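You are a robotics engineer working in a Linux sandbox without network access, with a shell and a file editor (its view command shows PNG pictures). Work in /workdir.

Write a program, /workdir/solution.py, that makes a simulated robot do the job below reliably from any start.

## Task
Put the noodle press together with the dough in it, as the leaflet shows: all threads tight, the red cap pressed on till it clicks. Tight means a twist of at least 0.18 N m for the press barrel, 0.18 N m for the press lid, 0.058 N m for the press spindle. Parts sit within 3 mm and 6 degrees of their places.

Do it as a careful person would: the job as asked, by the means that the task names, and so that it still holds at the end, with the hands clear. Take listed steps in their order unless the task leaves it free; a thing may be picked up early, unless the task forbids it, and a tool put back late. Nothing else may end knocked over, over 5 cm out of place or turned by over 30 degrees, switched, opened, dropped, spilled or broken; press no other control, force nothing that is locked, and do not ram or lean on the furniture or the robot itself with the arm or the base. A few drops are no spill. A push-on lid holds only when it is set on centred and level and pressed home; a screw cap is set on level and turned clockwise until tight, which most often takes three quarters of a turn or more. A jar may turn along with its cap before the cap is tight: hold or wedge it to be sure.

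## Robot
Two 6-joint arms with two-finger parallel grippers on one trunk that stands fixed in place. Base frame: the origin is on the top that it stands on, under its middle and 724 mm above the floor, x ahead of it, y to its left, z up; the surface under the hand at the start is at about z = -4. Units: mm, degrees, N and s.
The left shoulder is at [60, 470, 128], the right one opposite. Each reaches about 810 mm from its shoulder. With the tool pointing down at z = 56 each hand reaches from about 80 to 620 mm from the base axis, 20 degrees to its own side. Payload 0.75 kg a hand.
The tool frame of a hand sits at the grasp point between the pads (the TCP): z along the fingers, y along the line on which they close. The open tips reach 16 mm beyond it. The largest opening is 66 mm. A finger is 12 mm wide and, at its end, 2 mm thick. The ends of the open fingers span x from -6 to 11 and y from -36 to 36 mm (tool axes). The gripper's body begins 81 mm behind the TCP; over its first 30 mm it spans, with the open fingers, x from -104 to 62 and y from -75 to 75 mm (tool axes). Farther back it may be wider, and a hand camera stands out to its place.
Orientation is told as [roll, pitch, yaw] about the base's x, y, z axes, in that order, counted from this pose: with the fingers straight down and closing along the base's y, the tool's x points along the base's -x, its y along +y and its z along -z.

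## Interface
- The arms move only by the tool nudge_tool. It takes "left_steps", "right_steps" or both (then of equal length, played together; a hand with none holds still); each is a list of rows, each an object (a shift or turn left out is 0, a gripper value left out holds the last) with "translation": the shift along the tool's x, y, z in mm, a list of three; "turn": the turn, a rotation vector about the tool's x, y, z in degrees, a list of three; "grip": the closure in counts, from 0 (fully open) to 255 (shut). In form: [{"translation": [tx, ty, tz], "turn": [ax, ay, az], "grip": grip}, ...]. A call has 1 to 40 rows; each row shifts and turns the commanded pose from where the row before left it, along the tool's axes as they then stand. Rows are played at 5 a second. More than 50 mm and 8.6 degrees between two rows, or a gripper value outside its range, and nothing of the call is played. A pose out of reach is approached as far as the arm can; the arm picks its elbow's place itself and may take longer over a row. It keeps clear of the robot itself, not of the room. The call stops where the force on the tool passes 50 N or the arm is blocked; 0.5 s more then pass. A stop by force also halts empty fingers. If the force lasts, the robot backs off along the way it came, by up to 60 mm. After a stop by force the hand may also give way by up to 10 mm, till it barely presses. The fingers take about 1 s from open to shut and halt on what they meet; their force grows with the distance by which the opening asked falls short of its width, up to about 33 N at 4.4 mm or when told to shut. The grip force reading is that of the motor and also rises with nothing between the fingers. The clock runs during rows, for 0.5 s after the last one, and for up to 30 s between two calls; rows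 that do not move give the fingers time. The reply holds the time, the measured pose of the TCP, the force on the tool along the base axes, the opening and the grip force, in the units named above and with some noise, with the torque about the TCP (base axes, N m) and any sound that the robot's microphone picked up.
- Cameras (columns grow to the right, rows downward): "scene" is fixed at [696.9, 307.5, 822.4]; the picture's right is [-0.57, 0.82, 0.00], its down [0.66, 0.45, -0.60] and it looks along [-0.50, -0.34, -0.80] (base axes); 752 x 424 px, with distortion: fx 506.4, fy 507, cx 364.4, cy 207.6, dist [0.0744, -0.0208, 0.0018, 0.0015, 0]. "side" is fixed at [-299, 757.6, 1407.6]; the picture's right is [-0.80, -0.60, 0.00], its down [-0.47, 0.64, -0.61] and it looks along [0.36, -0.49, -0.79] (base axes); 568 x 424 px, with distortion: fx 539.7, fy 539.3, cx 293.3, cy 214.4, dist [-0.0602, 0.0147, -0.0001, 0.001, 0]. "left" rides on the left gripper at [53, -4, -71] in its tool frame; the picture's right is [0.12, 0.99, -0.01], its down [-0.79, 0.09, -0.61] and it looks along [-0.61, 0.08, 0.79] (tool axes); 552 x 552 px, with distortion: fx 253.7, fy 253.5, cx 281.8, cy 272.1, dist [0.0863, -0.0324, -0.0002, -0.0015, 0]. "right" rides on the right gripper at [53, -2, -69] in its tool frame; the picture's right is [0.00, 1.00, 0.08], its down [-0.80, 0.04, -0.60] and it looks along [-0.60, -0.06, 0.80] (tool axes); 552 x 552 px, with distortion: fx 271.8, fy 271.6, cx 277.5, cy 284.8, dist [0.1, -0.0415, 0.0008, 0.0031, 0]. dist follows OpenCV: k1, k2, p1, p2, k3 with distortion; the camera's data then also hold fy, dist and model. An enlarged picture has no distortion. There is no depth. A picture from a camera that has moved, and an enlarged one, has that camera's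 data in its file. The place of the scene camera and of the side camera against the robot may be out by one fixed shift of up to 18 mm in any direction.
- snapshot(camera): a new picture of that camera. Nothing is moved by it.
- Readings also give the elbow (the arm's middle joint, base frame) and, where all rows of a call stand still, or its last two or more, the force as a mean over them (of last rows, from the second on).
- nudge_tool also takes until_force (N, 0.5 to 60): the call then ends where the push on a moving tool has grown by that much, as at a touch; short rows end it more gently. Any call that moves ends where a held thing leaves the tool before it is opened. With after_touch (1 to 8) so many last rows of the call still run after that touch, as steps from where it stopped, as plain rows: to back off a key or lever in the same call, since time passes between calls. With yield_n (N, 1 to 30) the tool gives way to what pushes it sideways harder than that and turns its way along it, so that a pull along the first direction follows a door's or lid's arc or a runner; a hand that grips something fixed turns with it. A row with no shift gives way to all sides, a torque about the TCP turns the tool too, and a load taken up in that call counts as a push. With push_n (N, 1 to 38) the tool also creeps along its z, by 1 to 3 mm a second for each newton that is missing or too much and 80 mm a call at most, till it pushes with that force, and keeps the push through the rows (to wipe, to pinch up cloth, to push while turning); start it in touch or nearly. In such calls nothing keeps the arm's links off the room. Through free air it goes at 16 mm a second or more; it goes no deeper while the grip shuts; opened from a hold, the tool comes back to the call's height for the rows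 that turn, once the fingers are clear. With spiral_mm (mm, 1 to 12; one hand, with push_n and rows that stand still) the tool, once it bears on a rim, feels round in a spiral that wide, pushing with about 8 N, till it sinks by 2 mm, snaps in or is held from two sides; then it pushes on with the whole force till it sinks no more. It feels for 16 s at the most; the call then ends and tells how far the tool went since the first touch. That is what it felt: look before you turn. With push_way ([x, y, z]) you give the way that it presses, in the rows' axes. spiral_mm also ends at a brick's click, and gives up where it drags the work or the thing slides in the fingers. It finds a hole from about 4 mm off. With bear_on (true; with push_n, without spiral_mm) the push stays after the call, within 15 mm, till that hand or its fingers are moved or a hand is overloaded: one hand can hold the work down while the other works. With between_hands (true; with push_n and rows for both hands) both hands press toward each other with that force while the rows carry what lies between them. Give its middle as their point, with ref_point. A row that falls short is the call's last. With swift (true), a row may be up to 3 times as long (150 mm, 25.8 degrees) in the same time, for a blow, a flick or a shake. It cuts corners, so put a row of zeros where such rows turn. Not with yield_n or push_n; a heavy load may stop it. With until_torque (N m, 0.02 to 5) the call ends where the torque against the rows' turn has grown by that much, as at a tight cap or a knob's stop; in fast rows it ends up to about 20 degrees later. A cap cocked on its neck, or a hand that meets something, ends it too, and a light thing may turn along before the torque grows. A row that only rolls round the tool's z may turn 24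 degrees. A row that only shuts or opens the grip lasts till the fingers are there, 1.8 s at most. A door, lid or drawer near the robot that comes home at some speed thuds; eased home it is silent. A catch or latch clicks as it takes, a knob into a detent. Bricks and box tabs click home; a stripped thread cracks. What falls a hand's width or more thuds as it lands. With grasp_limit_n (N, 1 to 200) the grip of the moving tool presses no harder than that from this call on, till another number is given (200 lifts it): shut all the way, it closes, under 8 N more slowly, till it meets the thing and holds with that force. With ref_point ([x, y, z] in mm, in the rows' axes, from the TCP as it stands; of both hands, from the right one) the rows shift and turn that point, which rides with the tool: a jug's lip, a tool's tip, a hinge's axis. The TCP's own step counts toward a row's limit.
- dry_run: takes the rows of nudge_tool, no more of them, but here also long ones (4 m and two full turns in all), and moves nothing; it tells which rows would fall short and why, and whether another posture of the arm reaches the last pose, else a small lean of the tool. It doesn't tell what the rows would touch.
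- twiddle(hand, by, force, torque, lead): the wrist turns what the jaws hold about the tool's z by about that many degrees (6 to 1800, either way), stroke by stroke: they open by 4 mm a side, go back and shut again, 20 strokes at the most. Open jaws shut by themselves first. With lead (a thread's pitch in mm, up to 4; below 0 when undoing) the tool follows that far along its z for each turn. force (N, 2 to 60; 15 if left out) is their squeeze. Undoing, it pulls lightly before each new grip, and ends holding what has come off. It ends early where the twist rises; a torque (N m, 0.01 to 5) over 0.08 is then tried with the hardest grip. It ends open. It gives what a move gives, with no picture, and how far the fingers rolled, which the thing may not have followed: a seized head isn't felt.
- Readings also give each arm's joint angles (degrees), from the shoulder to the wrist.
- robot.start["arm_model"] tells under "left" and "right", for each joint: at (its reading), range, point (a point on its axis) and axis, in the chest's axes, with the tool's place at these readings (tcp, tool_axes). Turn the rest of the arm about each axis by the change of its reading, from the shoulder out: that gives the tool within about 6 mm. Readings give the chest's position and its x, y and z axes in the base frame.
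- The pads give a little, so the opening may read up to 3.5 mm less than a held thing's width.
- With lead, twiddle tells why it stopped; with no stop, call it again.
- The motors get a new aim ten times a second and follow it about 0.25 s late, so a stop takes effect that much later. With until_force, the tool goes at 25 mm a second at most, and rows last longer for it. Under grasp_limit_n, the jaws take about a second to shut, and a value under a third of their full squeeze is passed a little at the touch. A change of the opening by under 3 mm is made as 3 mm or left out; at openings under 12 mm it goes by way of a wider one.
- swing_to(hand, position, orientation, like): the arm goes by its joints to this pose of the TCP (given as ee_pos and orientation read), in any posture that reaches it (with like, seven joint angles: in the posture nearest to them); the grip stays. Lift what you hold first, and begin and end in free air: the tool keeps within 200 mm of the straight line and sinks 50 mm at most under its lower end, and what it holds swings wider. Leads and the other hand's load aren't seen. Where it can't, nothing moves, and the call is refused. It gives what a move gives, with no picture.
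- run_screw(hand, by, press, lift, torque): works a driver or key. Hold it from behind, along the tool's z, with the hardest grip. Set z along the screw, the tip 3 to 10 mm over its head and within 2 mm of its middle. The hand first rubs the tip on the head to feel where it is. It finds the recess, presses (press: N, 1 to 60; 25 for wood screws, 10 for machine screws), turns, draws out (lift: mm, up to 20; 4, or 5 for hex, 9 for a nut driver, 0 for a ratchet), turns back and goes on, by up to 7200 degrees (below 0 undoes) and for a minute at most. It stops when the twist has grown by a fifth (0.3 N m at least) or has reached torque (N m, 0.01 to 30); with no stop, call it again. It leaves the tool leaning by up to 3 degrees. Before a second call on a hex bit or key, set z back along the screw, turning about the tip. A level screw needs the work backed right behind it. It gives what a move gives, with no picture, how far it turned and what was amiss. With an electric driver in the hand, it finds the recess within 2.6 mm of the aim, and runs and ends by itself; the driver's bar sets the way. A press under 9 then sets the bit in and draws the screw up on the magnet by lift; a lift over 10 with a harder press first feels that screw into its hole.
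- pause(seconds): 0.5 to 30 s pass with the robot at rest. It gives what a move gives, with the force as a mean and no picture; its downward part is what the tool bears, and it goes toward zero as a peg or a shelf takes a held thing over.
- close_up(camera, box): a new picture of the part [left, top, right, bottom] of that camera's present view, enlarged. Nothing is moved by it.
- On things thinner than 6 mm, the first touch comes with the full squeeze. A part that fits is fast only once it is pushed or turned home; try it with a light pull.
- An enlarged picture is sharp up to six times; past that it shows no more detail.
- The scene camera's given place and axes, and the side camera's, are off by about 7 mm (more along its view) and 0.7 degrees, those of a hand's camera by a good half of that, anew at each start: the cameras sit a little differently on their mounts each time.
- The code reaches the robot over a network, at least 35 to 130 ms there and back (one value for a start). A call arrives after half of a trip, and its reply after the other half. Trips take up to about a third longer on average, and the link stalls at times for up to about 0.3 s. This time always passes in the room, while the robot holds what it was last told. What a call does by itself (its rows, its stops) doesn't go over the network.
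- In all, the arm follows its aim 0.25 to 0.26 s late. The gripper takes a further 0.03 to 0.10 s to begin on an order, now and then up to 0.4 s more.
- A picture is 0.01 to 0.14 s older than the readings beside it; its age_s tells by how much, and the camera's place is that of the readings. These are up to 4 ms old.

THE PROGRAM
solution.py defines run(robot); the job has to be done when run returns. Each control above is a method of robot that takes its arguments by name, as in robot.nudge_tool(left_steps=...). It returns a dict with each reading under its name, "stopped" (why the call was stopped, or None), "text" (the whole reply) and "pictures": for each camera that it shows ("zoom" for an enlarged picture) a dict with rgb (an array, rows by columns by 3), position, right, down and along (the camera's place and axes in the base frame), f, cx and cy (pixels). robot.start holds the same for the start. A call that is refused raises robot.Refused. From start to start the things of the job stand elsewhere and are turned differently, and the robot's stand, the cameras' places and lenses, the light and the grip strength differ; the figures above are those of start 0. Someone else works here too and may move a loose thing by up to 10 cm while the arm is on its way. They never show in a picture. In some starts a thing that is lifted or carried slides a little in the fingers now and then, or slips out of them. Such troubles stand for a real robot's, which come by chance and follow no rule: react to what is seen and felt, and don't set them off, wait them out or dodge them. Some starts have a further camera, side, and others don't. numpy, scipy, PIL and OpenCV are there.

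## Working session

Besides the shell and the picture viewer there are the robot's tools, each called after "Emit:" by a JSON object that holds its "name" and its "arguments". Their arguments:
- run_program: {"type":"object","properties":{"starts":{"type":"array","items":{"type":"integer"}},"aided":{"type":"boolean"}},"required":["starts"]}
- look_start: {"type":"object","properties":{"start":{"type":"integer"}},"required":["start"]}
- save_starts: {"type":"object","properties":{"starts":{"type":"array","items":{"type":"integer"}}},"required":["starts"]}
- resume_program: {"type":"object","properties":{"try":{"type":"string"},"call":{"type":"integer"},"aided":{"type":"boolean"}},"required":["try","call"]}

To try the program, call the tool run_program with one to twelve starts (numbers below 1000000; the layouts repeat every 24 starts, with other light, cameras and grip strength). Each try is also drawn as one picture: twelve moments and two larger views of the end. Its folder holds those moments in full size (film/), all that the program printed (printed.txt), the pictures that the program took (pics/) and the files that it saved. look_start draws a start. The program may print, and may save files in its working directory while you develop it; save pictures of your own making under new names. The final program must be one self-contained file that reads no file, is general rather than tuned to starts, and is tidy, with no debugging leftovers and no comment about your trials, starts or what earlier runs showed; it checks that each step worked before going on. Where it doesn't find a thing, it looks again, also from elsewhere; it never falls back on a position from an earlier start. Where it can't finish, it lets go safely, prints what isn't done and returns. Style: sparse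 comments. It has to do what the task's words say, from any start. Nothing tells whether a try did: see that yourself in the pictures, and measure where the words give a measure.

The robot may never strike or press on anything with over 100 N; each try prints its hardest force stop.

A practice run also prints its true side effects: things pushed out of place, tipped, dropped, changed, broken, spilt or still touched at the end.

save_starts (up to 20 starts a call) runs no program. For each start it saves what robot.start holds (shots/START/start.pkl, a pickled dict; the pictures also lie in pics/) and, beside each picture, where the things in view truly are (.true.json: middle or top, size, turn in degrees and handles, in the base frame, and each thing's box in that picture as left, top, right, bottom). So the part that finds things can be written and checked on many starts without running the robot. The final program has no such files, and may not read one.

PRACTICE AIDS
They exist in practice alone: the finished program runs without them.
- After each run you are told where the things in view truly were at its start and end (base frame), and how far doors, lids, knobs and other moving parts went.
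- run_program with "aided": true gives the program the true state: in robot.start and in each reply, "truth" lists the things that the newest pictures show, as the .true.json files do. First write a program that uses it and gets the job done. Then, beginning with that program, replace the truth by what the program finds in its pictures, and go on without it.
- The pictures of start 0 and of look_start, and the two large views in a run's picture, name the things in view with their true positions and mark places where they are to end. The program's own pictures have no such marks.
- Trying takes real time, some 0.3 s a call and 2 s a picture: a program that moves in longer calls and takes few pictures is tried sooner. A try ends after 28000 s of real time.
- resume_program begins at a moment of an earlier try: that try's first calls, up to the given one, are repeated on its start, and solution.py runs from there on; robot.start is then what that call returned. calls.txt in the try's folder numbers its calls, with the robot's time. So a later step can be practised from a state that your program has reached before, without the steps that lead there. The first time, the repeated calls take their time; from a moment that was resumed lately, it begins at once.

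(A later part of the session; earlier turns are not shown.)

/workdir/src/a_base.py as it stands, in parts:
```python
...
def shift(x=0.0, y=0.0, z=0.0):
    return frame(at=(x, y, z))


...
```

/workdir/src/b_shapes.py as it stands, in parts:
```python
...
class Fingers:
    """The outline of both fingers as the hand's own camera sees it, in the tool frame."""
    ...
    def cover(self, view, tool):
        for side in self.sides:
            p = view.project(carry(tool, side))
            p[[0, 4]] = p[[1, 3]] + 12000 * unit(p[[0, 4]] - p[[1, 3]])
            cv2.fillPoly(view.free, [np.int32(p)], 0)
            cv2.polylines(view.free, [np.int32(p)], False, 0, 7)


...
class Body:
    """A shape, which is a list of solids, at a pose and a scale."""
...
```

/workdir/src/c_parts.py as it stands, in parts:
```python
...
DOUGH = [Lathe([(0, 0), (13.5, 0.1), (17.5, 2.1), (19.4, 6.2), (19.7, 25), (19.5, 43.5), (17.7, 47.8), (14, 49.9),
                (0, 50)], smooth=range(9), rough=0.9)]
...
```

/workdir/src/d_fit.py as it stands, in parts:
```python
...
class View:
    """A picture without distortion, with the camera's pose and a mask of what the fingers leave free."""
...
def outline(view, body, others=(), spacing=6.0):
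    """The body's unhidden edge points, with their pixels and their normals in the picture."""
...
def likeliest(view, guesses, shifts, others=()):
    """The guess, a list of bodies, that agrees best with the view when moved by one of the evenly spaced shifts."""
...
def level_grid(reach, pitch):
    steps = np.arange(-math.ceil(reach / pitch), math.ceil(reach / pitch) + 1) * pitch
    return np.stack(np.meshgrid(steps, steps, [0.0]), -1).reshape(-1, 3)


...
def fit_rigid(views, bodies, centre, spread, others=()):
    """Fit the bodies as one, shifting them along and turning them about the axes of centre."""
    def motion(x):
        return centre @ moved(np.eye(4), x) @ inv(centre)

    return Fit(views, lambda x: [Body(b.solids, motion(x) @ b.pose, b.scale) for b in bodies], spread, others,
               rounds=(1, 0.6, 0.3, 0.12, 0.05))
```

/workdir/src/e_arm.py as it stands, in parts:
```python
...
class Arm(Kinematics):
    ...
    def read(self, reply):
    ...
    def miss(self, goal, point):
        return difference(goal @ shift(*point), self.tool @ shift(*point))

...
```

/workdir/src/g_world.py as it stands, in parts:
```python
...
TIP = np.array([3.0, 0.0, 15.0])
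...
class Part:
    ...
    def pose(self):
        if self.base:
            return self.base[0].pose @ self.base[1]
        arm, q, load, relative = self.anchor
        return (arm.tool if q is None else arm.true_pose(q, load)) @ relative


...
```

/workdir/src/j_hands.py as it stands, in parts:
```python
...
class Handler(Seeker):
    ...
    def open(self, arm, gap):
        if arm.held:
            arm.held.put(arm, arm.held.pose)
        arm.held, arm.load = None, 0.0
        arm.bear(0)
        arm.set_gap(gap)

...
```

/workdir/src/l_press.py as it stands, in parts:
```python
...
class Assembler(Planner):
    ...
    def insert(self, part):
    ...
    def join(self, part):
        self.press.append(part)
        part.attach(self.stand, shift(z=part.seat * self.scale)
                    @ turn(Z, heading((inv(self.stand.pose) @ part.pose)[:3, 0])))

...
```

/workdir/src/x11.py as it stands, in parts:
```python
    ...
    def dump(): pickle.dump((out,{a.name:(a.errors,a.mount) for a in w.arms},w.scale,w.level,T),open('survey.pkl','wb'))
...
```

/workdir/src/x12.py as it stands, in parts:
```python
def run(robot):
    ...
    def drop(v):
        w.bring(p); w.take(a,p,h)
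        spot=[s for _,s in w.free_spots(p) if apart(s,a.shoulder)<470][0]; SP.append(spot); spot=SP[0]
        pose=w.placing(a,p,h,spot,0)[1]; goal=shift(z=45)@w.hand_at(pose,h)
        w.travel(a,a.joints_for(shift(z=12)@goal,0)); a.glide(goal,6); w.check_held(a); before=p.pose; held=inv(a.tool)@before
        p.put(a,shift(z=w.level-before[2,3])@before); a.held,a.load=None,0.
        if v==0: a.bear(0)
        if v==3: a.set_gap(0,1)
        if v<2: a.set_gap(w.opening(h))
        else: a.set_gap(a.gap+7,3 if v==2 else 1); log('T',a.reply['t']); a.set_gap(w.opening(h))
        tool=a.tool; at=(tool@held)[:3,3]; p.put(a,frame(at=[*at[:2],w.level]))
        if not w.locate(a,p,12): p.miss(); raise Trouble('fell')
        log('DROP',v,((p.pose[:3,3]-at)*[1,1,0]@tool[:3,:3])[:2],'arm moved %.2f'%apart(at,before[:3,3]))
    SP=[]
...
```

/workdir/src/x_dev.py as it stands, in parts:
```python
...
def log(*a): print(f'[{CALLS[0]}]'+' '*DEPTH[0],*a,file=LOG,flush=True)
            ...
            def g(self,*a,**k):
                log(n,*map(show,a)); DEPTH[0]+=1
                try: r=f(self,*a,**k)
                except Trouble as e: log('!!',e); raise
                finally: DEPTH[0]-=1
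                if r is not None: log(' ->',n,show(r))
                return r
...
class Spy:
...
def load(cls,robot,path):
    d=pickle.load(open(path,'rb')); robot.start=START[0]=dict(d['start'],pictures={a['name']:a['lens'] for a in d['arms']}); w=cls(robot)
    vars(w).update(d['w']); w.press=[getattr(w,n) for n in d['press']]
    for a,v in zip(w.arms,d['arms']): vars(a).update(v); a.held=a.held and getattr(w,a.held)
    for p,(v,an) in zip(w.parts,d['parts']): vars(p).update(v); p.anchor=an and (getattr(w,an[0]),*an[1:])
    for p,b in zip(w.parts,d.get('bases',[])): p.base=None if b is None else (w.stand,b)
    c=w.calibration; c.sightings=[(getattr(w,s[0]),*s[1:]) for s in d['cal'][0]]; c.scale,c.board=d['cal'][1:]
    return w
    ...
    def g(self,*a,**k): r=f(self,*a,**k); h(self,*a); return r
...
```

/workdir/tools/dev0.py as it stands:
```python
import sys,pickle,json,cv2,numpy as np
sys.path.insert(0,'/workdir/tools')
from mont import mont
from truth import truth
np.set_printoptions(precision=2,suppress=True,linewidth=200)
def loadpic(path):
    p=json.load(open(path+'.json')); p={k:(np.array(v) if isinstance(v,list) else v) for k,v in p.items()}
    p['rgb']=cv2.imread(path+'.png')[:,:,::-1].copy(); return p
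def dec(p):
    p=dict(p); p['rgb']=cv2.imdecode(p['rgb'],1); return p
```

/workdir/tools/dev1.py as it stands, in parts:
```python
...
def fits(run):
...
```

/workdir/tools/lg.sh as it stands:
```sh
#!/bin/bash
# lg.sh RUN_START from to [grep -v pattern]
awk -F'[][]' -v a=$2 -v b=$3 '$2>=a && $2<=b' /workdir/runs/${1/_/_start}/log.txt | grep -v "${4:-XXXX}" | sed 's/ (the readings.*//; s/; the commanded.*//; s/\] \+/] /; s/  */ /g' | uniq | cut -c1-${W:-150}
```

```bash
cd /workdir && cat tools/fin.py tools/rs.py; ls runs | tail -30; grep -h "TT dough" runs/0{24,25,27,28,29}_*/log.txt
```

```text
"""fin.py RUN : true offsets at join, snap step"""
import sys,glob,re
for d in sorted(glob.glob(f'/workdir/runs/{sys.argv[1]}*')):
    L=open(d+'/log.txt').read().split('\n'); out=[]; ph=0
    for l in L:
        m=re.search(r'TT (\w+) off \[ *(\S+) +(\S+?) *\] tilt (\S+) dz (\S+)',l)
        if m: out.append('%s %.1f/%s'%(m[1][:3],(float(m[2])**2+float(m[3])**2)**.5,m[5]))
        m=re.match(r'\[(\d+)\] +press_home (\d+)',l)
        if m: ph=int(m[1]); most=m[2]
        if 'heard: snap' in l or 'click' in l: out.append('SNAP(%s)@%dN'%(most,2+4*(int(l[1:l.index(']')])-ph)))
    print(d.split('start')[1],' '.join(out))
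"""rs.py RUN : one summary block per start"""
import sys,glob,re
for d in sorted(glob.glob(f'/workdir/runs/{sys.argv[1]}*')):
    try: L=open(d+'/log.txt').read().split('\n')
    except OSError: print(d,'no log'); continue
    s=int(re.findall(r'start(\d+)',d)[0]); P=open(d+'/printed.txt').read()
    seats=[l.split()[2] for l in L if ' TT ' in l]
    T=open(d+'/calls.txt').read().strip().split('\n')[-1].split()
    print(f'== {s} (L{s%24})','OK' if 'is assembled' in P else 'FAIL after '+str(seats[-1:]),T[0],'calls',T[1],'s')
    last=None; ctx=''; n=0
    for l in L:
        m=re.match(r'\[(\d+)\]\s*(.*)',l)
        if not m:
            if 'Error' in l: print('   ',l[:150])
            continue
        c,t=m.groups()
        if t.startswith(('take','set_down','insert','screw','tighten','come_clear','survey','look_on','slide','push_cap')): ctx=' '.join(t.split('<')[0].split('(')[0].split()[:3])
        if t.startswith('take'): thing=t.split()[2]
        if t.startswith('set_down'): ctx+=' '+thing
        if t.startswith('!!') and (c,t)!=last:
            last=c,t; n+=1
            if n<=8: print('   ',c,ctx,'|',re.sub(r'the \w+ arm was stopped: stopped in | \(\w+ hand\)| \(the readings.*|; the commanded.*','',t[3:]))
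        if t.startswith('##') and 'heard' in t and 'snap' not in t and 'left the tool' not in t: print('   ',c,ctx,'|',t[3:60])
026_start67
026_start73
027_start75
027_start76
027_start77
027_start78
027_start79
027_start80
027_start81
027_start82
028_start83
028_start84
028_start85
028_start86
028_start88
028_start89
028_start90
028_start91
029_start100
029_start101
029_start104
029_start106
029_start87
029_start92
029_start93
029_start94
029_start95
029_start96
029_start97
029_start98
[375]  TT dough off [1. 1.] tilt 0 dz -0.5 stand [363.0, -127.0, 45.0] -44.0
[311]  TT dough off [-1.  1.] tilt 0 dz -0.0 stand [322.0, -96.0, 40.0] 119.0
[332]  TT dough off [0. 0.] tilt 0 dz 0.1 stand [224.0, -73.0, 41.0] 15.0
[338]  TT dough off [0. 0.] tilt 0 dz 0.3 stand [282.0, -109.0, 42.0] -78.0
[226]  TT dough off [0. 1.] tilt 0 dz -0.2 stand [370.0, -122.0, 42.0] -15.0
[264]  TT dough off [-4.  0.] tilt 0 dz 0.1 stand [413.0, -197.0, 38.0] -55.0
[293]  TT dough off [ 1. -1.] tilt 0 dz -0.7 stand [262.0, -109.0, 47.0] -13.0
[324]  TT dough off [1. 1.] tilt 0 dz -0.3 stand [254.0, -100.0, 46.0] 31.0
[274]  TT dough off [0. 0.] tilt 0 dz -0.7 stand [248.0, -93.0, 40.0] 56.0
[364]  TT dough off [2. 0.] tilt 0 dz 0.2 stand [379.0, -126.0, 40.0] -92.0
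[249]  TT dough off [-1.  0.] tilt 0 dz -0.1 stand [383.0, -160.0, 41.0] 19.0
[387]  TT dough off [-1. -1.] tilt 0 dz 0.5 stand [269.0, -65.0, 38.0] 76.0
[320]  TT dough off [-1. -1.] tilt 0 dz -0.4 stand [364.0, -125.0, 40.0] -97.0
[304]  TT dough off [-3.  2.] tilt 0 dz 0.5 stand [333.0, -131.0, 46.0] -55.0
[373]  TT dough off [-2. -1.] tilt 0 dz 0.7 stand [264.0, -70.0, 41.0] -130.0
[294]  TT dough off [1. 0.] tilt 0 dz 0.3 stand [226.0, -73.0, 38.0] -89.0
[372]  TT dough off [1. 1.] tilt 180 dz 0.1 stand [249.0, -115.0, 43.0] -102.0
[290]  TT dough off [1. 1.] tilt 0 dz 0.6 stand [276.0, -103.0, 37.0] -110.0
[265]  TT dough off [ 0. -1.] tilt 0 dz -0.0 stand [359.0, -125.0, 39.0] 14.0
[296]  TT dough off [2. 2.] tilt 0 dz 0.3 stand [391.0, -150.0, 46.0] 148.0
[271]  TT dough off [1. 0.] tilt 0 dz 0.6 stand [264.0, -87.0, 46.0] -145.0
[272]  TT dough off [0. 1.] tilt 0 dz -0.8 stand [387.0, -162.0, 39.0] 90.0
[295]  TT dough off [1. 0.] tilt 0 dz -0.7 stand [269.0, -91.0, 40.0] 62.0
[271]  TT dough off [1. 1.] tilt 0 dz 0.2 stand [374.0, -135.0, 40.0] -91.0
[314]  TT dough off [0. 1.] tilt 0 dz -0.4 stand [367.0, -134.0, 40.0] -102.0
[327]  TT dough off [-1. -1.] tilt 0 dz 0.7 stand [274.0, -69.0, 41.0] -125.0
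[315]  TT dough off [0. 0.] tilt 0 dz 0.1 stand [234.0, -72.0, 41.0] 29.0
[319]  TT dough off [0. 0.] tilt 0 dz -0.3 stand [405.0, -194.0, 37.0] 64.0
[272]  TT dough off [-1. -1.] tilt 0 dz 0.1 stand [400.0, -185.0, 38.0] -45.0
[310]  TT dough off [ 0. -3.] tilt 0 dz -0.7 stand [270.0, -100.0, 47.0] 5.0
```

```bash
cd /workdir && for d in runs/026_*; do echo $d; grep -h "DROP" $d/log.txt | sed 's/.*DROP//' | sort -s -k1,1 | tr '\n' ';' | sed 's/arm moved//g; s/  */ /g'; echo; done; W=170 tools/lg.sh 029_98 268 310 'fit s\|locate\|settle'
```

```text
runs/026_start67
 0 [ 1.38 -0.22] 0.42; 0 [ 0.13 -0.32] 1.15; 0 [ 1.65 -0.1 ] 0.53; 0 [0.11 0.19] 1.47; 0 [1.59 0.63] 1.29; 1 [ 0.17 -0.27] 1.01; 1 [1.24 0.61] 0.61; 1 [1.17 0.38] 0.67; 1 [0.39 0.9 ] 0.37; 1 [ 0.84 -0.1 ] 0.67; 2 [1.15 0.25] 0.48; 2 [0.77 1. ] 1.13; 2 [ 2.43 -0.67] 0.87; 2 [0.96 0.28] 0.46; 2 [0.56 0.57] 0.36; 3 [ 1.98 -0.72] 0.28; 3 [-0.17 0.07] 0.37; 3 [-0.06 0.36] 0.66; 3 [0.65 0.24] 0.47; 3 [ 1.38 -0.85] 0.82;
runs/026_start73
 0 [ 2.32 -0.19] 0.97; 0 [0.71 0.57] 0.70; 0 [ 0.56 -0.5 ] 0.33; 0 [-0.42 -0.29] 0.39; 0 [ 0.36 -0.02] 0.91; 1 [0.93 0.56] 0.99; 1 [1.09 0.11] 0.15; 1 [1.66 0.05] 1.02; 1 [ 0.82 -0.6 ] 0.61; 1 [-0.75 -0.06] 1.33; 2 [1.2 1.05] 1.59; 2 [ 0.96 -0.01] 0.27; 2 [1.16 0.4 ] 0.31; 2 [ 0.69 -0.46] 0.18; 2 [0.24 1.46] 1.53; 3 [ 1.15 -0.75] 2.11; 3 [0.58 0.23] 0.86; 3 [0.69 0.37] 0.54; 3 [-0.16 0.88] 0.73; 3 [0.93 0.39] 0.34;
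[268] glide miss [ 2.13 -0.35 2.13] <[251.5 67.6 99.9] z[ 10.2 -17.2] h120> F[0.2, -0.3, -5.2] M[-0.07, -0.07, 0.05] gap 54.4 0.1N
[269] take right dough (36,39,0,0,3.00)
[271] gap (53.76) <[ 334.8 -429. 260.4] z[0.4 4.1] h-174> F[5.84, 1.35, 3.3] M[-0.03, 0.05, -0.06] gap 54.0 0.0N
[276] glide miss [-0.47 -1.27 -2.81] <[266.8 55.9 79.6] z[-0.1 0.5] h-160> F[7.5, 19.5, 0.4] M[-0.14, -0.02, -0.05] gap 54.0 0.1N
[277] glide miss [-0.03 -1.87 -3.86] <[266.3 56.4 68.7] z[0. 0.7] h-160> F[1.2, 1.9, 4.2] M[-0.14, 0.06, 0.06] gap 54.0 0.1N
[278] glide miss [-0.08 -1.6 -2.33] <[266.4 56.3 76.2] z[-0. 0.4] h-160> F[-6.9, -16.5, -2.8] M[0.11, 0.01, -0.08] gap 54.0 0.1N
[279] glide miss [0.13 0.34 1.58] <[266.2 54.4 63.2] z[-0. 0.1] h-160> F[0.1, -3.1, 0.0] M[0.16, -0.02, -0.08] gap 54.0 0.0N
[280] glide miss [-0.07 -0.4 0.97] <[266.4 55.1 72.9] z[-0. 0.1] h-160> F[-4.3, -12.9, -2.1] M[0.1, -0.05, -0.12] gap 54.0 0.0N
[281] glide miss [-0.78 -1.17 -3.84] <[267. 55.9 68.7] z[0.1 0.3] h-160> F[0.4, 1.6, 3.2] M[-0.16, -0.01, 0.05] gap 54.0 0.1N
[282] glide miss [0.58 0.72 5.65] <[265.7 54.1 68.2] z[-0. -0.3] h-160> F[-1.6, -4.2, -4.1] M[0.13, 0.05, 0.07] gap 54.0 0.1N
[283] glide miss [1.14 0.51 4.25] <[265.2 54.3 60.6] z[-0.1 -0.1] h-160> F[6.0, 19.0, -0.5] M[-0.13, 0.1, 0.07] gap 54.0 0.2N
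[284] glide miss [-0.33 -0.29 -2.04] <[266.6 55. 75.9] z[0. 0.2] h-160> F[-0.6, -1.0, -4.5] M[0.08, -0.05, 0.02] gap 54.0 0.1N
[285] glide miss [-0.46 0.63 -1.54] <[266.7 54.1 66.4] z[ 0. -0.] h-160> F[-1.0, -2.3, 1.4] M[-0.13, 0.03, -0.02] gap 54.0 0.1N
[286] gap (0,3) <[266.6 53.5 64.8] z[0. 0.] h-160> F[-0.19, -0.88, 2.59] M[-0.1, 0.1, 0.0] gap 36.4 2.2N
[287] TRUE dough [252.0, 54.0, 56.0] -69.0 0 
[287] glide miss [ 0.9 -0.5 5.04] <[265.8 54.1 84.8] z[-0.2 -0.1] h-160> F[0.8, 2.8, -4.3] M[0.06, -0.09, -0.06] gap 36.4 2.0N
[288] held True <[ 3.1 0.1 50. ] z[-0. -0.] h-141>
[288] insert dough
[288] offer 0 0.90
[289] TRUE dough [283.0, -79.0, 213.0] -29.0 0 
[290] held True <[ 3.2 0.1 50.1] z[-0. -0.] h-141>
[292] TRUE dough [270.0, -100.0, 204.0] -29.0 0 
[292] glide miss [ 0.1 0.69 -2.29] <[277.3 -98.5 232.7] z[0.3 0.5] h-120> F[6.6, 10.5, 2.5] M[-0.03, 0.1, -0.06] gap 36.4 1.9N
[293] TRUE dough [270.0, -100.0, 194.0] -29.0 0 
[293] glide miss [ 0.33 0.98 -1.46] <[277.1 -98.7 222.2] z[0.1 0.2] h-120> F[1.8, 3.1, 2.6] M[-0.14, 0.0, -0.07] gap 36.4 2.3N
[294] TRUE dough [269.0, -99.0, 203.0] -29.0 0 
[294] glide miss [ 1.02 0.19 -1.43] <[276.3 -97.9 231.2] z[0.3 0.3] h-120> F[-4.4, -9.5, -5.9] M[0.13, -0.01, -0.06] gap 36.4 2.1N
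[295] TRUE dough [270.0, -99.0, 193.0] -29.0 0 
[295] glide miss [ 0.2 -0.08 -1.35] <[277.2 -97.7 222.1] z[0.3 0.4] h-120> F[0.7, 2.3, 2.4] M[-0.11, 0.02, -0.11] gap 36.4 2.3N
[297] held True <[ 3.8 0.1 50.2] z[-0. -0.] h-141>
[297] -> offer 0
[298] TRUE dough [271.0, -100.0, 158.0] -29.0 0 
[298] glide miss [-1.26 0.88 -1.2 ] <[278.9 -98.3 186.7] z[0.2 0.1] h-120> F[0.4, 1.4, 3.5] M[-0.07, 0.1, 0.0] gap 36.4 2.3N
[299] TRUE dough [271.0, -99.0, 164.0] -29.0 0 
[299] glide miss [-0.88 0.06 1.35] <[278.6 -97.5 192.8] z[0.1 0.2] h-120> F[-3.4, -5.3, -4.8] M[0.06, -0.1, 0.0] gap 36.4 2.0N
[300] TRUE dough [270.0, -99.0, 158.0] -29.0 0 
[300] glide miss [-0.62 -0.07 -0.58] <[278.3 -97.4 186.1] z[0.2 0.3] h-120> F[1.4, 2.5, 2.5] M[-0.16, 0.04, 0.1] gap 36.4 1.9N
[301] TRUE dough [270.0, -99.0, 165.0] -29.0 0 
[301] glide miss [-0.14 -0.26 1.55] <[277.8 -97.2 192.9] z[0.2 0.1] h-120> F[-3.1, -6.3, -4.8] M[0.11, -0.02, 0.11] gap 36.4 2.4N
[302] TRUE dough [270.0, -98.0, 158.0] -29.0 0 
[302] glide miss [ 0.05 -0.46 -1.6 ] <[277.6 -97. 187.1] z[0.1 0.3] h-120> F[-0.4, 1.0, 2.9] M[-0.12, 0.01, 0.11] gap 36.4 2.0N
[303] TRUE dough [270.0, -99.0, 162.0] -29.0 0 
[303] glide miss [0.41 0.28 3.84] <[277.3 -97.7 190.6] z[ 0. -0.] h-120> F[-3.1, -4.5, -3.9] M[0.13, 0.02, 0.11] gap 36.4 2.2N
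[304] TRUE dough [270.0, -99.0, 156.0] -29.0 0 
[304] glide miss [-0.11 0.45 1.05] <[277.8 -97.9 184.4] z[0.2 0.1] h-120> F[0.0, 3.5, 2.5] M[-0.14, 0.04, 0.07] gap 36.4 1.9N
[304] let_go right 53.76
[306] TRUE dough [270.0, -103.0, 113.0] -15.0 0 
[306] gap (53.76) <[277.9 -97.1 184.3] z[0.2 0.3] h-120> F[2.69, 5.76, 1.84] M[-0.12, -0.01, -0.04] gap 53.3 0.1N
[307] glide miss [0.1 0.05 1.28] <[277.6 -97.3 222. ] z[0.3 0.3] h-120> F[-0.8, -1.0, -4.1] M[0.05, -0.09, 0.12] gap 53.3 0.1N
[307] seated dough
[309] -> seated True
[309] SEAT dough [-0.3 -3.72 -0.02] across 3.65 along -0.76 tilt 0.0
[310] TT dough off [ 0. -3.] tilt 0 dz -0.7 stand [270.0, -100.0, 47.0] 5.0
[310] SAVED dough call 310 real 954
[310] fit piston
[310] move piston
[310] take left piston (15.50,14,0,0,3.00)
```

```bash
cd /workdir && grep -B6 "DROP [23]" runs/026_start67/log.txt | grep "gap\|DROP" | sed 's/<.*>//; s/F\[.*\] gap/ gap/' | head -12; cat > tools/dd.py <<'E'
import glob,re,math,numpy as np
for d in sorted(glob.glob('/workdir/runs/02[45789]_*')+glob.glob('/workdir/runs/03*')):
    try: L=open(d+'/log.txt').read().split('\n')
    except OSError: continue
    pre=post=None; st=0
    for l in L:
        if 'insert dough' in l: st=1
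        if not st: continue
        m=re.search(r'TRUE dough \[(.*?), (.*?), (.*?)\] (\S+) (\S+)',l)
        if m:
            v=np.array([float(x) for x in m.groups()])
            if st==1: pre=v
            else: post=v
        m=re.search(r'glide miss.*z\[(.*?)\] h(\S+)>.*gap (\S+) (\S+)N',l)
        if m and st==1: g=m.groups()
        if 'let_go' in l: st=2
        m=re.search(r'SEAT dough \[ *(\S+) +(\S+)',l)
        if m and post is not None:
            h=math.radians(float(g[1])); R=np.array([[math.cos(h),math.sin(h)],[math.sin(h),-math.cos(h)]])
            sc=float([x for x in L if '] ' in x and ' scale ' in x][0].split()[3])
            print(d.split('/')[-1],'true move',(R@(post-pre)[:2]).round(1),'dz',(post-pre)[2],'dyaw',(post[3]-pre[3]+90)%180-90,'seen',(R@[float(m[1]),float(m[2])]).round(1),'tilt',g[0],'squeeze %.1f'%(39*sc-float(g[2])),g[3]); st=0
E
python tools/dd.py; grep -h "TRUE" runs/029*/log.txt | awk '{print $8}' | sort -n | uniq -c | head -5
```

```text
[126] gap (39.50,3)   gap 39.5 0.2N
[127] gap (52.82)   gap 52.5 0.1N
[128] DROP 2 [1.15 0.25] arm moved 0.48
[169] gap (39.50,1)   gap 39.5 0.1N
[170] gap (52.82)   gap 52.5 0.1N
[171] DROP 3 [ 1.98 -0.72] arm moved 0.28
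[334] gap (39.50,3)   gap 39.5 0.1N
[335] gap (52.82)   gap 52.5 0.1N
[336] DROP 2 [0.77 1.  ] arm moved 1.13
[349] gap (40.90,1)   gap 40.9 0.0N
[350] gap (52.82)   gap 52.8 0.0N
[351] DROP 3 [-0.17  0.07] arm moved 0.37
024_start63 true move [ 0.1 -1.4] dz -43.0 dyaw 0.0 seen [-0.6 -0.2] tilt  0.2 -0.1 squeeze 3.4 4.5
025_start68 true move [-0.2  1.4] dz -44.0 dyaw 2.0 seen [0.8 1. ] tilt -0.4 -0.1 squeeze 3.2 3.6
025_start69 true move [-0.9  0.4] dz -44.0 dyaw -2.0 seen [0.7 0. ] tilt 0.1 0.3 squeeze 3.0 2.7
025_start70 true move [0. 0.] dz -46.0 dyaw -2.0 seen [1.  0.3] tilt -0.2 -0.4 squeeze 4.3 4.4
025_start72 true move [0. 0.] dz -44.0 dyaw 0.0 seen [0.2 0.2] tilt 0.1 0.2 squeeze 3.4 2.3
025_start73 true move [3.  1.1] dz -40.0 dyaw 1.0 seen [2.7 2.2] tilt -0.4  0.  squeeze 1.2 1.5
025_start74 true move [ 0.4 -1.4] dz -43.0 dyaw 0.0 seen [ 0.8 -1.7] tilt  0.3 -0.2 squeeze 2.5 3.3
027_start75 true move [-0.5 -0.9] dz -44.0 dyaw 0.0 seen [0.4 0.2] tilt -0.2  0.1 squeeze 4.9 1.9
027_start76 true move [0. 0.] dz -42.0 dyaw -4.0 seen [ 0.1 -0.1] tilt 0.  0.1 squeeze 4.5 3.8
027_start77 true move [-1.4 -1.5] dz -43.0 dyaw 6.0 seen [0.2 0.3] tilt -0.1  0.1 squeeze 5.5 2.8
027_start78 true move [0. 0.] dz -45.0 dyaw -3.0 seen [1.8 0.2] tilt -0.2 -0.2 squeeze 3.6 3.3
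027_start79 true move [ 0.9 -0.5] dz -45.0 dyaw 0.0 seen [2.4 0.2] tilt -0.1 -0.1 squeeze 5.4 1.5
027_start80 true move [0. 0.] dz -45.0 dyaw 1.0 seen [1.3 0.2] tilt -0.4 -0.3 squeeze 4.1 3.9
027_start82 true move [1.8 1.4] dz -44.0 dyaw -2.0 seen [1.8 0.8] tilt -0.2  0.  squeeze 3.9 3.3
028_start83 true move [-0.4 -0.9] dz -43.0 dyaw 1.0 seen [ 0.3 -0.8] tilt -0.2 -0.2 squeeze 2.2 3.1
028_start84 true move [-1.4 -0.4] dz -43.0 dyaw -3.0 seen [-1.  -0.1] tilt  0.1 -0.1 squeeze 3.5 3.9
028_start85 true move [0. 0.] dz -44.0 dyaw -6.0 seen [-0.7 -0.4] tilt -0.1 -0.1 squeeze 4.1 3.5
028_start86 true move [0. 0.] dz -41.0 dyaw 0.0 seen [ 0.1 -0.3] tilt -0.1 -0.1 squeeze 4.8 4.4
028_start89 true move [0. 0.] dz -44.0 dyaw 0.0 seen [-1.   0.1] tilt -0.   0.1 squeeze 4.2 3.5
028_start90 true move [ 0.4 -1.4] dz -42.0 dyaw 0.0 seen [ 0.2 -0.7] tilt  0.1 -0.3 squeeze 3.4 3.7
028_start91 true move [0.7 0.7] dz -44.0 dyaw 0.0 seen [-0.2  0.9] tilt -0.1  0.2 squeeze 5.4 4.7
029_start100 true move [0. 0.] dz -41.0 dyaw -7.0 seen [ 0.9 -0.8] tilt -0.1 -0.  squeeze 5.1 5.6
029_start101 true move [ 2.1 -0.6] dz -38.0 dyaw 1.0 seen [ 0.1 -0.4] tilt -0.2 -0.3 squeeze 5.1 3.7
029_start104 true move [-0.7 -0.7] dz -44.0 dyaw 1.0 seen [-0.1  0.4] tilt  0.1 -0.  squeeze 3.9 4.9
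029_start106 true move [1.8 1.3] dz -43.0 dyaw -3.0 seen [1.5 0.6] tilt -0.4 -0.5 squeeze 3.2 3.2
029_start93 true move [0. 0.] dz -45.0 dyaw -3.0 seen [ 0.3 -0.1] tilt -0.2 -0.3 squeeze 4.2 4.2
029_start95 true move [0. 0.] dz -44.0 dyaw 2.0 seen [1.4 0.2] tilt 0.1 0.2 squeeze 4.6 5.2
029_start97 true move [ 2.1 -0.9] dz -43.0 dyaw 1.0 seen [ 1.6 -0.2] tilt  0. -0. squeeze 3.2 4.3
029_start98 true move [ 3.5 -2. ] dz -43.0 dyaw 14.0 seen [ 3.4 -1.6] tilt 0.2 0.1 squeeze 1.5 1.9
    626 0
    135 1
     53 2
      5 3
      1 4
```

```bash
cd /workdir && for d in runs/026_*; do grep -h " scale " $d/log.txt | cut -c1-40; grep -h "gap (0,3)\|DROP\|glide miss" $d/log.txt | awk '/gap \(0,3\)/{g=$(NF-1)"/"$NF} /glide miss/{h=$(NF-1)"/"$NF} /DROP/{sub(/.*DROP/,""); sub(/arm moved.*/,""); print g,h,$0}' | sed 's/  */ /g' | paste - - ; done; grep -h -A2 "gap (0,3)" runs/025_start73/log.txt runs/029_start98/log.txt | grep gap | sed 's/<.*>//; s/F\[.*\] gap/ gap/'
```

```text
[61] scale 0.944 0.948 level 9.8 [4.0, 7
32.5/3.2N 32.5/4.2N 0 [ 1.38 -0.22] 	31.8/11.0N 32.2/4.6N 1 [ 0.17 -0.27] 
32.5/4.1N 32.5/3.8N 2 [1.15 0.25] 	31.5/11.2N 31.8/4.6N 3 [ 1.98 -0.72] 
33.2/2.2N 33.6/2.1N 0 [ 0.13 -0.32] 	31.5/4.8N 31.8/4.8N 1 [1.24 0.61] 
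32.5/3.4N 32.5/3.9N 2 [0.77 1. ] 	33.9/2.4N 33.9/1.0N 3 [-0.17 0.07] 
32.5/3.7N 32.5/3.9N 0 [ 1.65 -0.1 ] 	32.2/3.7N 32.2/4.1N 1 [1.17 0.38] 
34.3/1.6N 31.8/5.0N 2 [ 2.43 -0.67] 	34.6/1.9N 33.9/1.6N 3 [-0.06 0.36] 
32.5/3.2N 32.5/3.3N 0 [0.11 0.19] 	31.5/2.5N 33.6/2.4N 1 [0.39 0.9 ] 
32.2/4.4N 32.2/3.9N 2 [0.96 0.28] 	32.5/3.5N 32.5/3.0N 3 [0.65 0.24] 
34.6/1.7N 31.8/4.5N 0 [1.59 0.63] 	31.8/12.9N 31.8/4.4N 1 [ 0.84 -0.1 ] 
31.5/4.2N 31.5/4.5N 2 [0.56 0.57] 	32.2/3.6N 32.2/3.3N 3 [ 1.38 -0.85] 
[61] scale 0.946 0.949 level 6.6 [3.0, 7
34.9/2.4N 34.9/1.9N 0 [ 2.32 -0.19] 	32.6/0.2N 33.6/4.6N 1 [0.93 0.56] 
33.3/6.9N 33.6/4.9N 2 [1.2 1.05] 	32.6/11.0N 33.3/4.6N 3 [ 1.15 -0.75] 
33.0/2.1N 33.6/4.3N 0 [0.71 0.57] 	33.3/12.7N 33.6/4.4N 1 [1.09 0.11] 
33.6/13.4N 33.6/3.9N 2 [ 0.96 -0.01] 	34.6/2.8N 34.6/3.1N 3 [0.58 0.23] 
33.0/11.7N 33.0/4.1N 0 [ 0.56 -0.5 ] 	32.6/6.3N 32.6/4.5N 1 [1.66 0.05] 
33.0/2.6N 33.0/2.4N 2 [1.16 0.4 ] 	34.2/2.0N 34.2/2.1N 3 [0.69 0.37] 
34.2/2.0N 33.9/1.9N 0 [-0.42 -0.29] 	34.2/1.4N 34.2/2.1N 1 [ 0.82 -0.6 ] 
34.6/2.1N 34.6/2.8N 2 [ 0.69 -0.46] 	34.2/11.0N 35.8/1.7N 3 [-0.16 0.88] 
33.3/13.5N 33.0/4.3N 0 [ 0.36 -0.02] 	34.6/2.6N 34.6/2.1N 1 [-0.75 -0.06] 
34.9/2.2N 34.9/2.1N 2 [0.24 1.46] 	32.0/1.3N 32.3/3.7N 3 [0.93 0.39] 
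[92]     gap (0,3)   gap 33.3 12.1N
[93]     glide miss [0.8  0.68 1.79]   gap 33.3 4.7N
[246]   gap (0,3)   gap 35.8 1.8N
[247]   glide miss [0.75 0.29 1.83]   gap 35.8 1.7N
[259]    gap (0,3)   gap 35.3 2.9N
[260]    glide miss [ 0.01 -0.33  8.14]   gap 35.3 3.0N
[286]   gap (0,3)   gap 36.4 2.2N
[287]   glide miss [ 0.9  -0.5   5.04]   gap 36.4 2.0N
```

```bash
cd /workdir && cat > /tmp/d2.py <<'E'
import glob,re,math,numpy as np
A=[]
for d in sorted(glob.glob('/workdir/runs/02[45789]_*')+glob.glob('/workdir/runs/03*')):
    try: L=open(d+'/log.txt').read().split('\n')
    except OSError: continue
    st=0
    for l in L:
        if 'insert dough' in l: st=1
        if not st: continue
        m=re.search(r'glide miss.*z\[(.*?)\] h(\S+)>.*gap (\S+) (\S+)N',l)
        if m and st==1: g=m.groups()
        if 'let_go' in l: st=2
        m=re.search(r'TT dough off \[ *(\S+) +(\S+?) *\]',l)
        if m:
            h=math.radians(float(g[1])); R=np.array([[math.cos(h),math.sin(h)],[math.sin(h),-math.cos(h)]])
            A.append(R@[float(m[1]),float(m[2])]); st=0
A=np.array(A); print(A.mean(0),np.median(A,0),A.std(0),len(A)); print(np.sort(A[:,0]).round(1))
E
python /tmp/d2.py; W=170 tools/lg.sh 029_97 84 96 'XXX'
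```

```text
[-0.00061184 -0.00334652] [0. 0.] [1.31529922 0.86760303] 29
[-2.8 -1.4 -1.4 -1.4 -1.4 -1.4 -1.3 -0.8 -0.7 -0.7 -0.5 -0.5 -0.4 -0.2
  0.   0.   0.   0.   0.   0.4  0.7  0.8  1.3  1.3  1.4  1.4  1.8  2.6
  3.2]
[84] glide miss [ 0.33 0.45 -0.45] <[ 331.2 -152.9 69.2] z[-0. 0.1] h160> F[0.2, 0.7, 3.0] M[-0.09, 0.08, -0.07] gap 52.8 0.1N
[85] glide miss [ 0.12 0.2 -0.4 ] <[ 331.4 -152.6 57.2] z[-0. 0.1] h160> F[1.3, 1.3, 3.2] M[-0.08, 0.04, -0.05] gap 52.8 0.0N
[85] settle True 1 [ 0.12 0.2 -0.4 -0.09 -0. 0.12]
[86] gap (0,3) <[ 331.6 -152.6 56.3] z[-0.1 0.1] h160> F[0.28, -0.37, 3.02] M[0.05, -0.05, -0.07] gap 36.1 2.2N
[87] TRUE dough [327.0, -157.0, 49.0] 35.0 0 
[87] glide miss [-0.3 -0.24 0.64] <[ 331.9 -152.3 80.7] z[-0.1 -0.1] h160> F[1.8, 1.2, -5.0] M[-0.03, 0.12, -0.11] gap 31.9 4.2N
[88] fit s=0.46 n=142 [-1.74 -0.06 0.03 0. 0. -0. ] <[ 330.5 -152. 32.2] z[-0. 0.2] h0>
[88] held True <[ 1.3 -0.1 48.8] z[0.1 0.1] h160>
[88] set_down right <[ 259.6 -196.9 7.5] z[0. 0.] h60>
[89] TRUE dough [255.0, -201.0, 50.0] 114.0 0 
[90] fit s=0.44 n=139 [-1.95 0.11 0.02 -0.02 0. -0. ] <[ 260.4 -194.2 33.2] z[-0.1 -0. ] h80>
[90] held False <[ 1.3 -0.1 48.8] z[0.1 0.1] h160>
[90] !! the dough is not in the hand
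[90] come_clear
[91] gap (0,3) <[ 260.2 -194.7 81.8] z[ 0. -0.1] h-120> F[1.08, 0.2, 2.81] M[-0.06, 0.08, -0.06] gap 33.1 4.9N
[92] fit s=0.44 n=138 [-1.65 0.08 0.02 -0.01 0. -0. ] <[ 260.2 -194.5 33.2] z[-0.1 -0. ] h80>
[92] held False <[ 1.3 -0.1 48.8] z[0.1 0.1] h160>
[94] TRUE dough [256.0, -201.0, 27.0] 115.0 0 
[94] gap (53.07) <[ 259.9 -195. 81.6] z[-0. -0.2] h-120> F[0.93, 1.07, -1.16] M[0.09, -0.11, 0.02] gap 52.8 0.0N
```

```bash
cd /workdir/tools && sed -n '/def fits/,/^def [a-z]*(/p' dev1.py | head -20; head -5 dev1.py; cat s3.py | head -8; grep -h -B1 "held " ../runs/02[89]*/log.txt | head -0; cat > /tmp/d3.py <<'E'
import sys; sys.path.insert(0,'/workdir/tools')
from dev1 import *
import glob
for d in sorted(glob.glob('/workdir/runs/02[89]_*')):
    out=[]
    try: F=list(fits(d.split('/')[-1]))
    except Exception as e: print(d,e); continue
    print(type(F[0]), F[0].keys() if hasattr(F[0],'keys') else F[0]); break
E
python /tmp/d3.py
```

```text
def fits(run):
    import pickle
    f=open(f'/workdir/runs/{run}/fits.pkl','rb'); out=[]
    while True:
        try: d=pickle.load(f)
        except Exception: return out
        for k in('first','bodies','others'): d['n'+k]=[b[0] for b in d[k]]; d[k]=[Body(globals()[n],p,s) for n,p,s in d[k] if n!='?']
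        d['view']=lambda d=d:View(cv2.imdecode(d['jpg'],1)[:,:,::-1].copy(),d['f'],d['c'],d['pose'],cv2.imdecode(d['free'],0))
        out.append(d)
from dev0 import *
import glob
for f in sorted(glob.glob('/workdir/src/[a-w]_*.py')): exec(compile(open(f).read(),f,'exec'))
def mkview(p):
    R=Rotation.from_matrix(np.array([p['right'],p['down'],p['along']]).T).as_matrix()
from s2 import *
import time,sys,os
def bench(cls,scale=.955,level=7.):
    w=cls.__new__(cls); w.parts=parts()
    for p in w.parts: setattr(w,p.name,p)
    w.calibration=Calibration([]); w.calibration.scale=scale; w.calibration.board=level; w.board=shift(318,-28); w.press=[w.stand]; return w
if __name__=='__main__':
  R=[]
<class 'dict'> dict_keys(['call', 'jpg', 'free', 'f', 'c', 'pose', 'support', 'centre', 'spread', 'first', 'bodies', 'others', 'nfirst', 'nbodies', 'nothers', 'view'])
```

View /workdir/runs/029_start97/o0090.jpg

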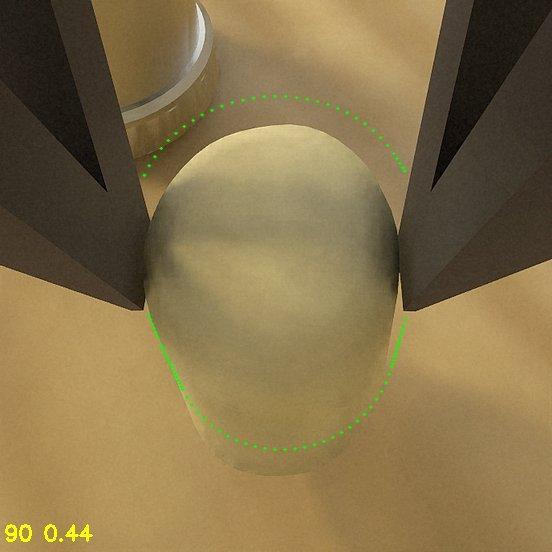

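```bash
cd /workdir/tools && cat > /tmp/d3.py <<'E'
import sys; sys.path.insert(0,'/workdir/tools')
from dev1 import *
import glob
for d in sorted(glob.glob('/workdir/runs/02[589]_*')):
    out=[]
    for f in fits(d.split('/')[-1]):
        if f['nfirst']==['DOUGH'] and f['spread'][1]==.1:
            v=f['view'](); tips=f['centre']; b=f['first']
            g=likeliest(v,[b],level_grid(10,1.0)@tips[:3,[0,2,1]].T)
            f2=fit_rigid([v],g,tips,[1.5,.1,2,.001,.001,.001])
            f3=fit_rigid([v],b,tips,[2,.1,3,.001,.001,.001])
            e=lambda p:'%.1f,%.1f'%tuple(((p[:3,3]-b[0].pose[:3,3])@tips[:3,:3])[[0,2]])
            out.append((f['support'],f"{f['call']}: {f['support']:.2f} {e(f['bodies'][0].pose)} | {f2.support:.2f} {e(f2.pose)} | {f3.support:.2f} {e(f3.pose)}"))
    if out: print(d[-9:],min(out)[1],'  ;  ',out[-1][1])
E
python /tmp/d3.py
```

```text
5_start68 297: 0.70 0.3,0.1 | 0.73 -1.8,4.1 | 0.73 -1.7,3.9   ;   304: 0.87 0.6,0.0 | 0.82 8.0,-8.2 | 0.87 0.6,0.3
5_start69 299: 0.60 -0.4,0.2 | 0.71 -3.6,6.2 | 0.72 -3.3,5.8   ;   325: 0.84 0.8,-0.0 | 0.84 1.2,-1.0 | 0.84 1.3,-1.3
5_start70 324: 0.53 0.4,0.1 | 0.59 -2.5,5.7 | 0.60 -2.3,5.3   ;   331: 0.73 1.0,0.0 | 0.75 8.6,-7.6 | 0.74 0.4,1.5
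5_start72 191: 0.64 -0.7,0.1 | 0.70 -2.1,3.9 | 0.70 -2.1,3.8   ;   219: 0.89 0.5,-0.0 | 0.80 8.5,-8.8 | 0.86 1.4,-1.6
5_start73 96: 0.50 0.3,0.1 | 0.66 -2.9,6.4 | 0.67 -2.5,5.9   ;   257: 0.84 0.4,0.1 | 0.88 -0.6,2.4 | 0.88 -0.4,1.9
5_start74 279: 0.58 -0.1,0.1 | 0.68 -3.7,7.7 | 0.68 -3.3,7.0   ;   286: 0.73 0.7,0.1 | 0.71 9.2,8.4 | 0.79 -1.1,4.0
8_start83 276: 0.57 0.6,0.1 | 0.64 -3.3,6.4 | 0.65 -2.9,5.8   ;   283: 0.79 0.7,0.0 | 0.82 -1.1,3.0 | 0.82 -0.5,2.0
8_start84 348: 0.61 0.4,0.1 | 0.64 -1.9,5.4 | 0.65 -1.5,4.8   ;   359: 0.71 -0.1,0.1 | 0.76 -1.5,3.5 | 0.75 -1.2,3.0
8_start85 266: 0.54 -1.5,0.1 | 0.59 -4.1,5.2 | 0.58 -3.9,4.9   ;   275: 0.71 1.1,0.0 | 0.80 8.6,-7.9 | 0.71 0.7,1.0
8_start86 249: 0.61 -0.5,0.2 | 0.64 -3.3,4.7 | 0.64 -3.2,4.5   ;   256: 0.83 0.4,0.1 | 0.81 9.5,-7.6 | 0.85 -0.5,2.0
8_start88 307: 0.55 0.2,0.0 | 0.72 -1.9,9.6 | 0.82 6.0,-0.9   ;   307: 0.55 0.2,0.0 | 0.72 -1.9,9.6 | 0.82 6.0,-0.9
8_start89 255: 0.56 0.1,0.1 | 0.70 -2.5,6.3 | 0.70 -2.3,6.1   ;   283: 0.74 0.6,0.0 | 0.75 9.2,3.9 | 0.77 -0.6,2.3
8_start90 251: 0.63 -0.6,0.1 | 0.66 -1.9,3.6 | 0.65 -1.8,3.5   ;   262: 0.74 -0.1,0.0 | 0.77 -1.0,2.0 | 0.76 -0.6,1.1
8_start91 99: 0.49 -1.8,0.0 | 0.75 -2.8,10.8 | 0.76 -2.6,10.2   ;   261: 0.75 1.1,0.0 | 0.81 -1.2,3.3 | 0.81 -0.4,1.8
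_start100 271: 0.51 -0.8,0.1 | 0.57 -5.1,7.5 | 0.58 -4.4,6.5   ;   284: 0.71 -0.1,0.0 | 0.71 8.2,14.4 | 0.72 -0.9,2.4
_start101 253: 0.50 3.2,0.0 | 0.69 -3.4,9.2 | 0.70 -1.9,7.7   ;   262: 0.62 -0.5,0.0 | 0.80 8.3,13.9 | 0.74 -4.0,5.2
_start104 298: 0.62 -1.1,0.1 | 0.68 -3.4,5.1 | 0.68 -3.2,4.6   ;   305: 0.82 0.8,0.0 | 0.80 7.9,-7.6 | 0.82 0.7,-0.0
_start106 276: 0.57 0.2,0.1 | 0.83 -1.3,6.1 | 0.84 -1.2,5.9   ;   310: 0.77 -0.0,0.0 | 0.77 9.4,-8.9 | 0.76 -0.7,1.6
9_start93 299: 0.65 -0.3,0.1 | 0.73 -3.8,6.2 | 0.74 -3.4,5.5   ;   306: 0.78 0.8,0.0 | 0.76 8.7,-8.3 | 0.78 0.5,0.6
9_start95 301: 0.57 -1.6,0.1 | 0.71 -7.5,8.2 | 0.71 -6.8,7.4   ;   312: 0.79 0.4,0.1 | 0.75 10.8,-10.6 | 0.79 -0.6,2.3
9_start97 92: 0.44 -1.6,0.0 | 0.64 -2.8,8.7 | 0.64 -2.0,7.6   ;   257: 0.82 0.3,0.0 | 0.83 7.7,-8.3 | 0.82 0.2,0.4
9_start98 263: 0.62 -0.1,0.1 | 0.52 -1.7,8.9 | 0.62 -1.0,2.2   ;   297: 0.87 0.6,0.1 | 0.78 9.5,-9.5 | 0.89 -0.1,1.5
```

```bash
cd /workdir/tools && cat > /tmp/d3.py <<'E'
import sys; sys.path.insert(0,'/workdir/tools')
from dev1 import *
import glob,pickle,os
if not os.path.exists('/tmp/dh.pkl'):
    D={d[-9:]:[{k:v for k,v in f.items() if k in('jpg','free','f','c','pose','centre','call','support')}|{'p0':f['first'][0].pose,'p1':f['bodies'][0].pose,'s':f['first'][0].scale} for f in fits(d.split('/')[-1]) if f['nfirst']==['DOUGH'] and f['spread'][1]==.1] for d in sorted(glob.glob('/workdir/runs/02[589]_*'))}
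    pickle.dump(D,open('/tmp/dh.pkl','wb'))
D=pickle.load(open('/tmp/dh.pkl','rb')); ims=[]
for d,F in D.items():
    out=[]
    for f in F[-3:]:
        v=View(cv2.imdecode(f['jpg'],1)[:,:,::-1].copy(),f['f'],f['c'],f['pose'],cv2.imdecode(f['free'],0)); tips=f['centre']; b=[Body(DOUGH,f['p0'],f['s'])]
        Fingers(16).cover(v,tips@shift(*-TIP))
        f3=fit_rigid([v],b,tips,[1.5,.1,3,.001,.001,.001])
        e=lambda p:'%4.1f,%4.1f'%tuple(((p[:3,3]-tips[:3,3])@tips[:3,:3]-[0,0,36*f['s']])[[0,2]])
        out.append(f"{e(f['p1'])[:4]} | {f3.support:.2f} {e(f3.pose)}")
        im=v.rgb[:,:,::-1].copy(); im[v.free==0]//=2
        for u in outline(v,f3.bodies[0],[],9)[1]: cv2.circle(im,tuple(np.rint(u).astype(int).tolist()),2,(0,255,0),-1)
        ims.append(cv2.resize(im[::-1,::-1],(330,330),interpolation=cv2.INTER_AREA))
    if out: print(d,'  ;  '.join(out),f3.count)
cv2.imwrite('/tmp/m.jpg',np.vstack([np.hstack(ims[k:k+3]+ims[k+21:k+22]) for k in (0,12,24)]))
E
python /tmp/d3.py
```

```text
5_start68 -1.9 | 0.72 -3.6, 0.9  ;  -1.4 | 0.80 -2.2,-0.2  ;  -0.8 | 0.88 -0.5,-3.1 127
5_start69 -3.2 | 0.68 -4.2, 2.5  ;  -3.0 | 0.76 -3.3, 1.3  ;  -2.1 | 0.85 -1.1,-1.1 122
5_start70 -2.2 | 0.59 -4.6, 1.2  ;  -2.0 | 0.64 -3.9, 0.6  ;  -0.9 | 0.77 -0.9,-3.3 120
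5_start72 -1.0 | 0.67 -1.6,-2.1  ;  -1.1 | 0.76 -1.3,-2.3  ;  -0.6 | 0.86  0.2,-4.4 124
5_start73 -2.1 | 0.74 -3.2, 1.4  ;  -1.1 | 0.81 -2.4, 2.5  ;  -0.6 | 0.89 -1.2, 0.6 127
5_start74 -0.1 | 0.64 -3.0, 4.8  ;  -0.1 | 0.72 -2.7, 5.5  ;   0.9 | 0.79 -0.4, 2.8 127
8_start83  0.3 | 0.63 -2.9, 3.3  ;   0.6 | 0.66 -1.7, 2.4  ;   1.6 | 0.83  0.8, 0.1 126
8_start84 -0.7 | 0.60 -2.4, 1.1  ;   0.4 | 0.74 -0.4,-0.9  ;   0.3 | 0.75 -0.3,-1.1 125
8_start85 -1.9 | 0.59 -4.0,-0.9  ;  -1.7 | 0.71 -3.0,-1.7  ;  -0.4 | 0.75 -0.2,-5.0 118
8_start86 -1.0 | 0.62 -3.4, 0.2  ;  -0.5 | 0.67 -1.7,-1.3  ;  -0.6 | 0.86 -1.1,-2.6 116
8_start88 -2.0 | 0.71 -4.4, 1.8  ;  -1.4 | 0.83 -1.7,-1.8  ;  -0.6 | 0.72 -2.3, 7.2 129
8_start89 -0.8 | 0.79 -3.1, 1.4  ;   0.7 | 0.74 -1.9, 0.7  ;   1.6 | 0.77  0.8,-1.7 125
8_start90 -1.4 | 0.73 -2.1,-0.5  ;  -0.1 | 0.81 -0.6,-2.4  ;  -0.3 | 0.78 -0.2,-3.0 123
8_start91 -0.7 | 0.77 -2.7, 2.5  ;   1.1 | 0.69 -2.3, 4.3  ;   2.3 | 0.80  1.0, 0.1 135
_start100 -0.9 | 0.66 -3.2, 2.3  ;  -0.0 | 0.79 -0.7,-0.3  ;  -0.1 | 0.75 -0.5,-0.6 131
_start101  1.2 | 0.66 -3.6, 4.6  ;   2.7 | 0.73  0.0, 0.6  ;   2.2 | 0.76 -0.5, 1.2 125
_start104 -1.5 | 0.69 -3.3, 1.0  ;  -1.3 | 0.75 -3.0, 0.4  ;  -0.6 | 0.81 -0.3,-3.3 122
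_start106 -3.1 | 0.73 -5.4,-1.2  ;  -2.1 | 0.83 -2.2,-4.6  ;  -2.1 | 0.82 -2.2,-4.5 107
9_start93 -1.9 | 0.73 -4.5, 3.0  ;  -1.4 | 0.71 -3.5, 2.0  ;  -0.3 | 0.82 -0.2,-1.5 127
9_start95 -2.0 | 0.70 -6.6, 6.9  ;  -1.7 | 0.72 -4.2, 5.5  ;  -1.6 | 0.83 -1.9, 2.2 120
9_start97 -2.3 | 0.67 -4.8, 3.9  ;  -1.7 | 0.71 -3.3, 2.0  ;  -1.4 | 0.83 -1.3,-0.9 121
9_start98  0.1 | 0.72 -1.4, 3.0  ;  -0.0 | 0.86 -1.3, 3.2  ;   0.8 | 0.90  0.3, 1.1 130
```

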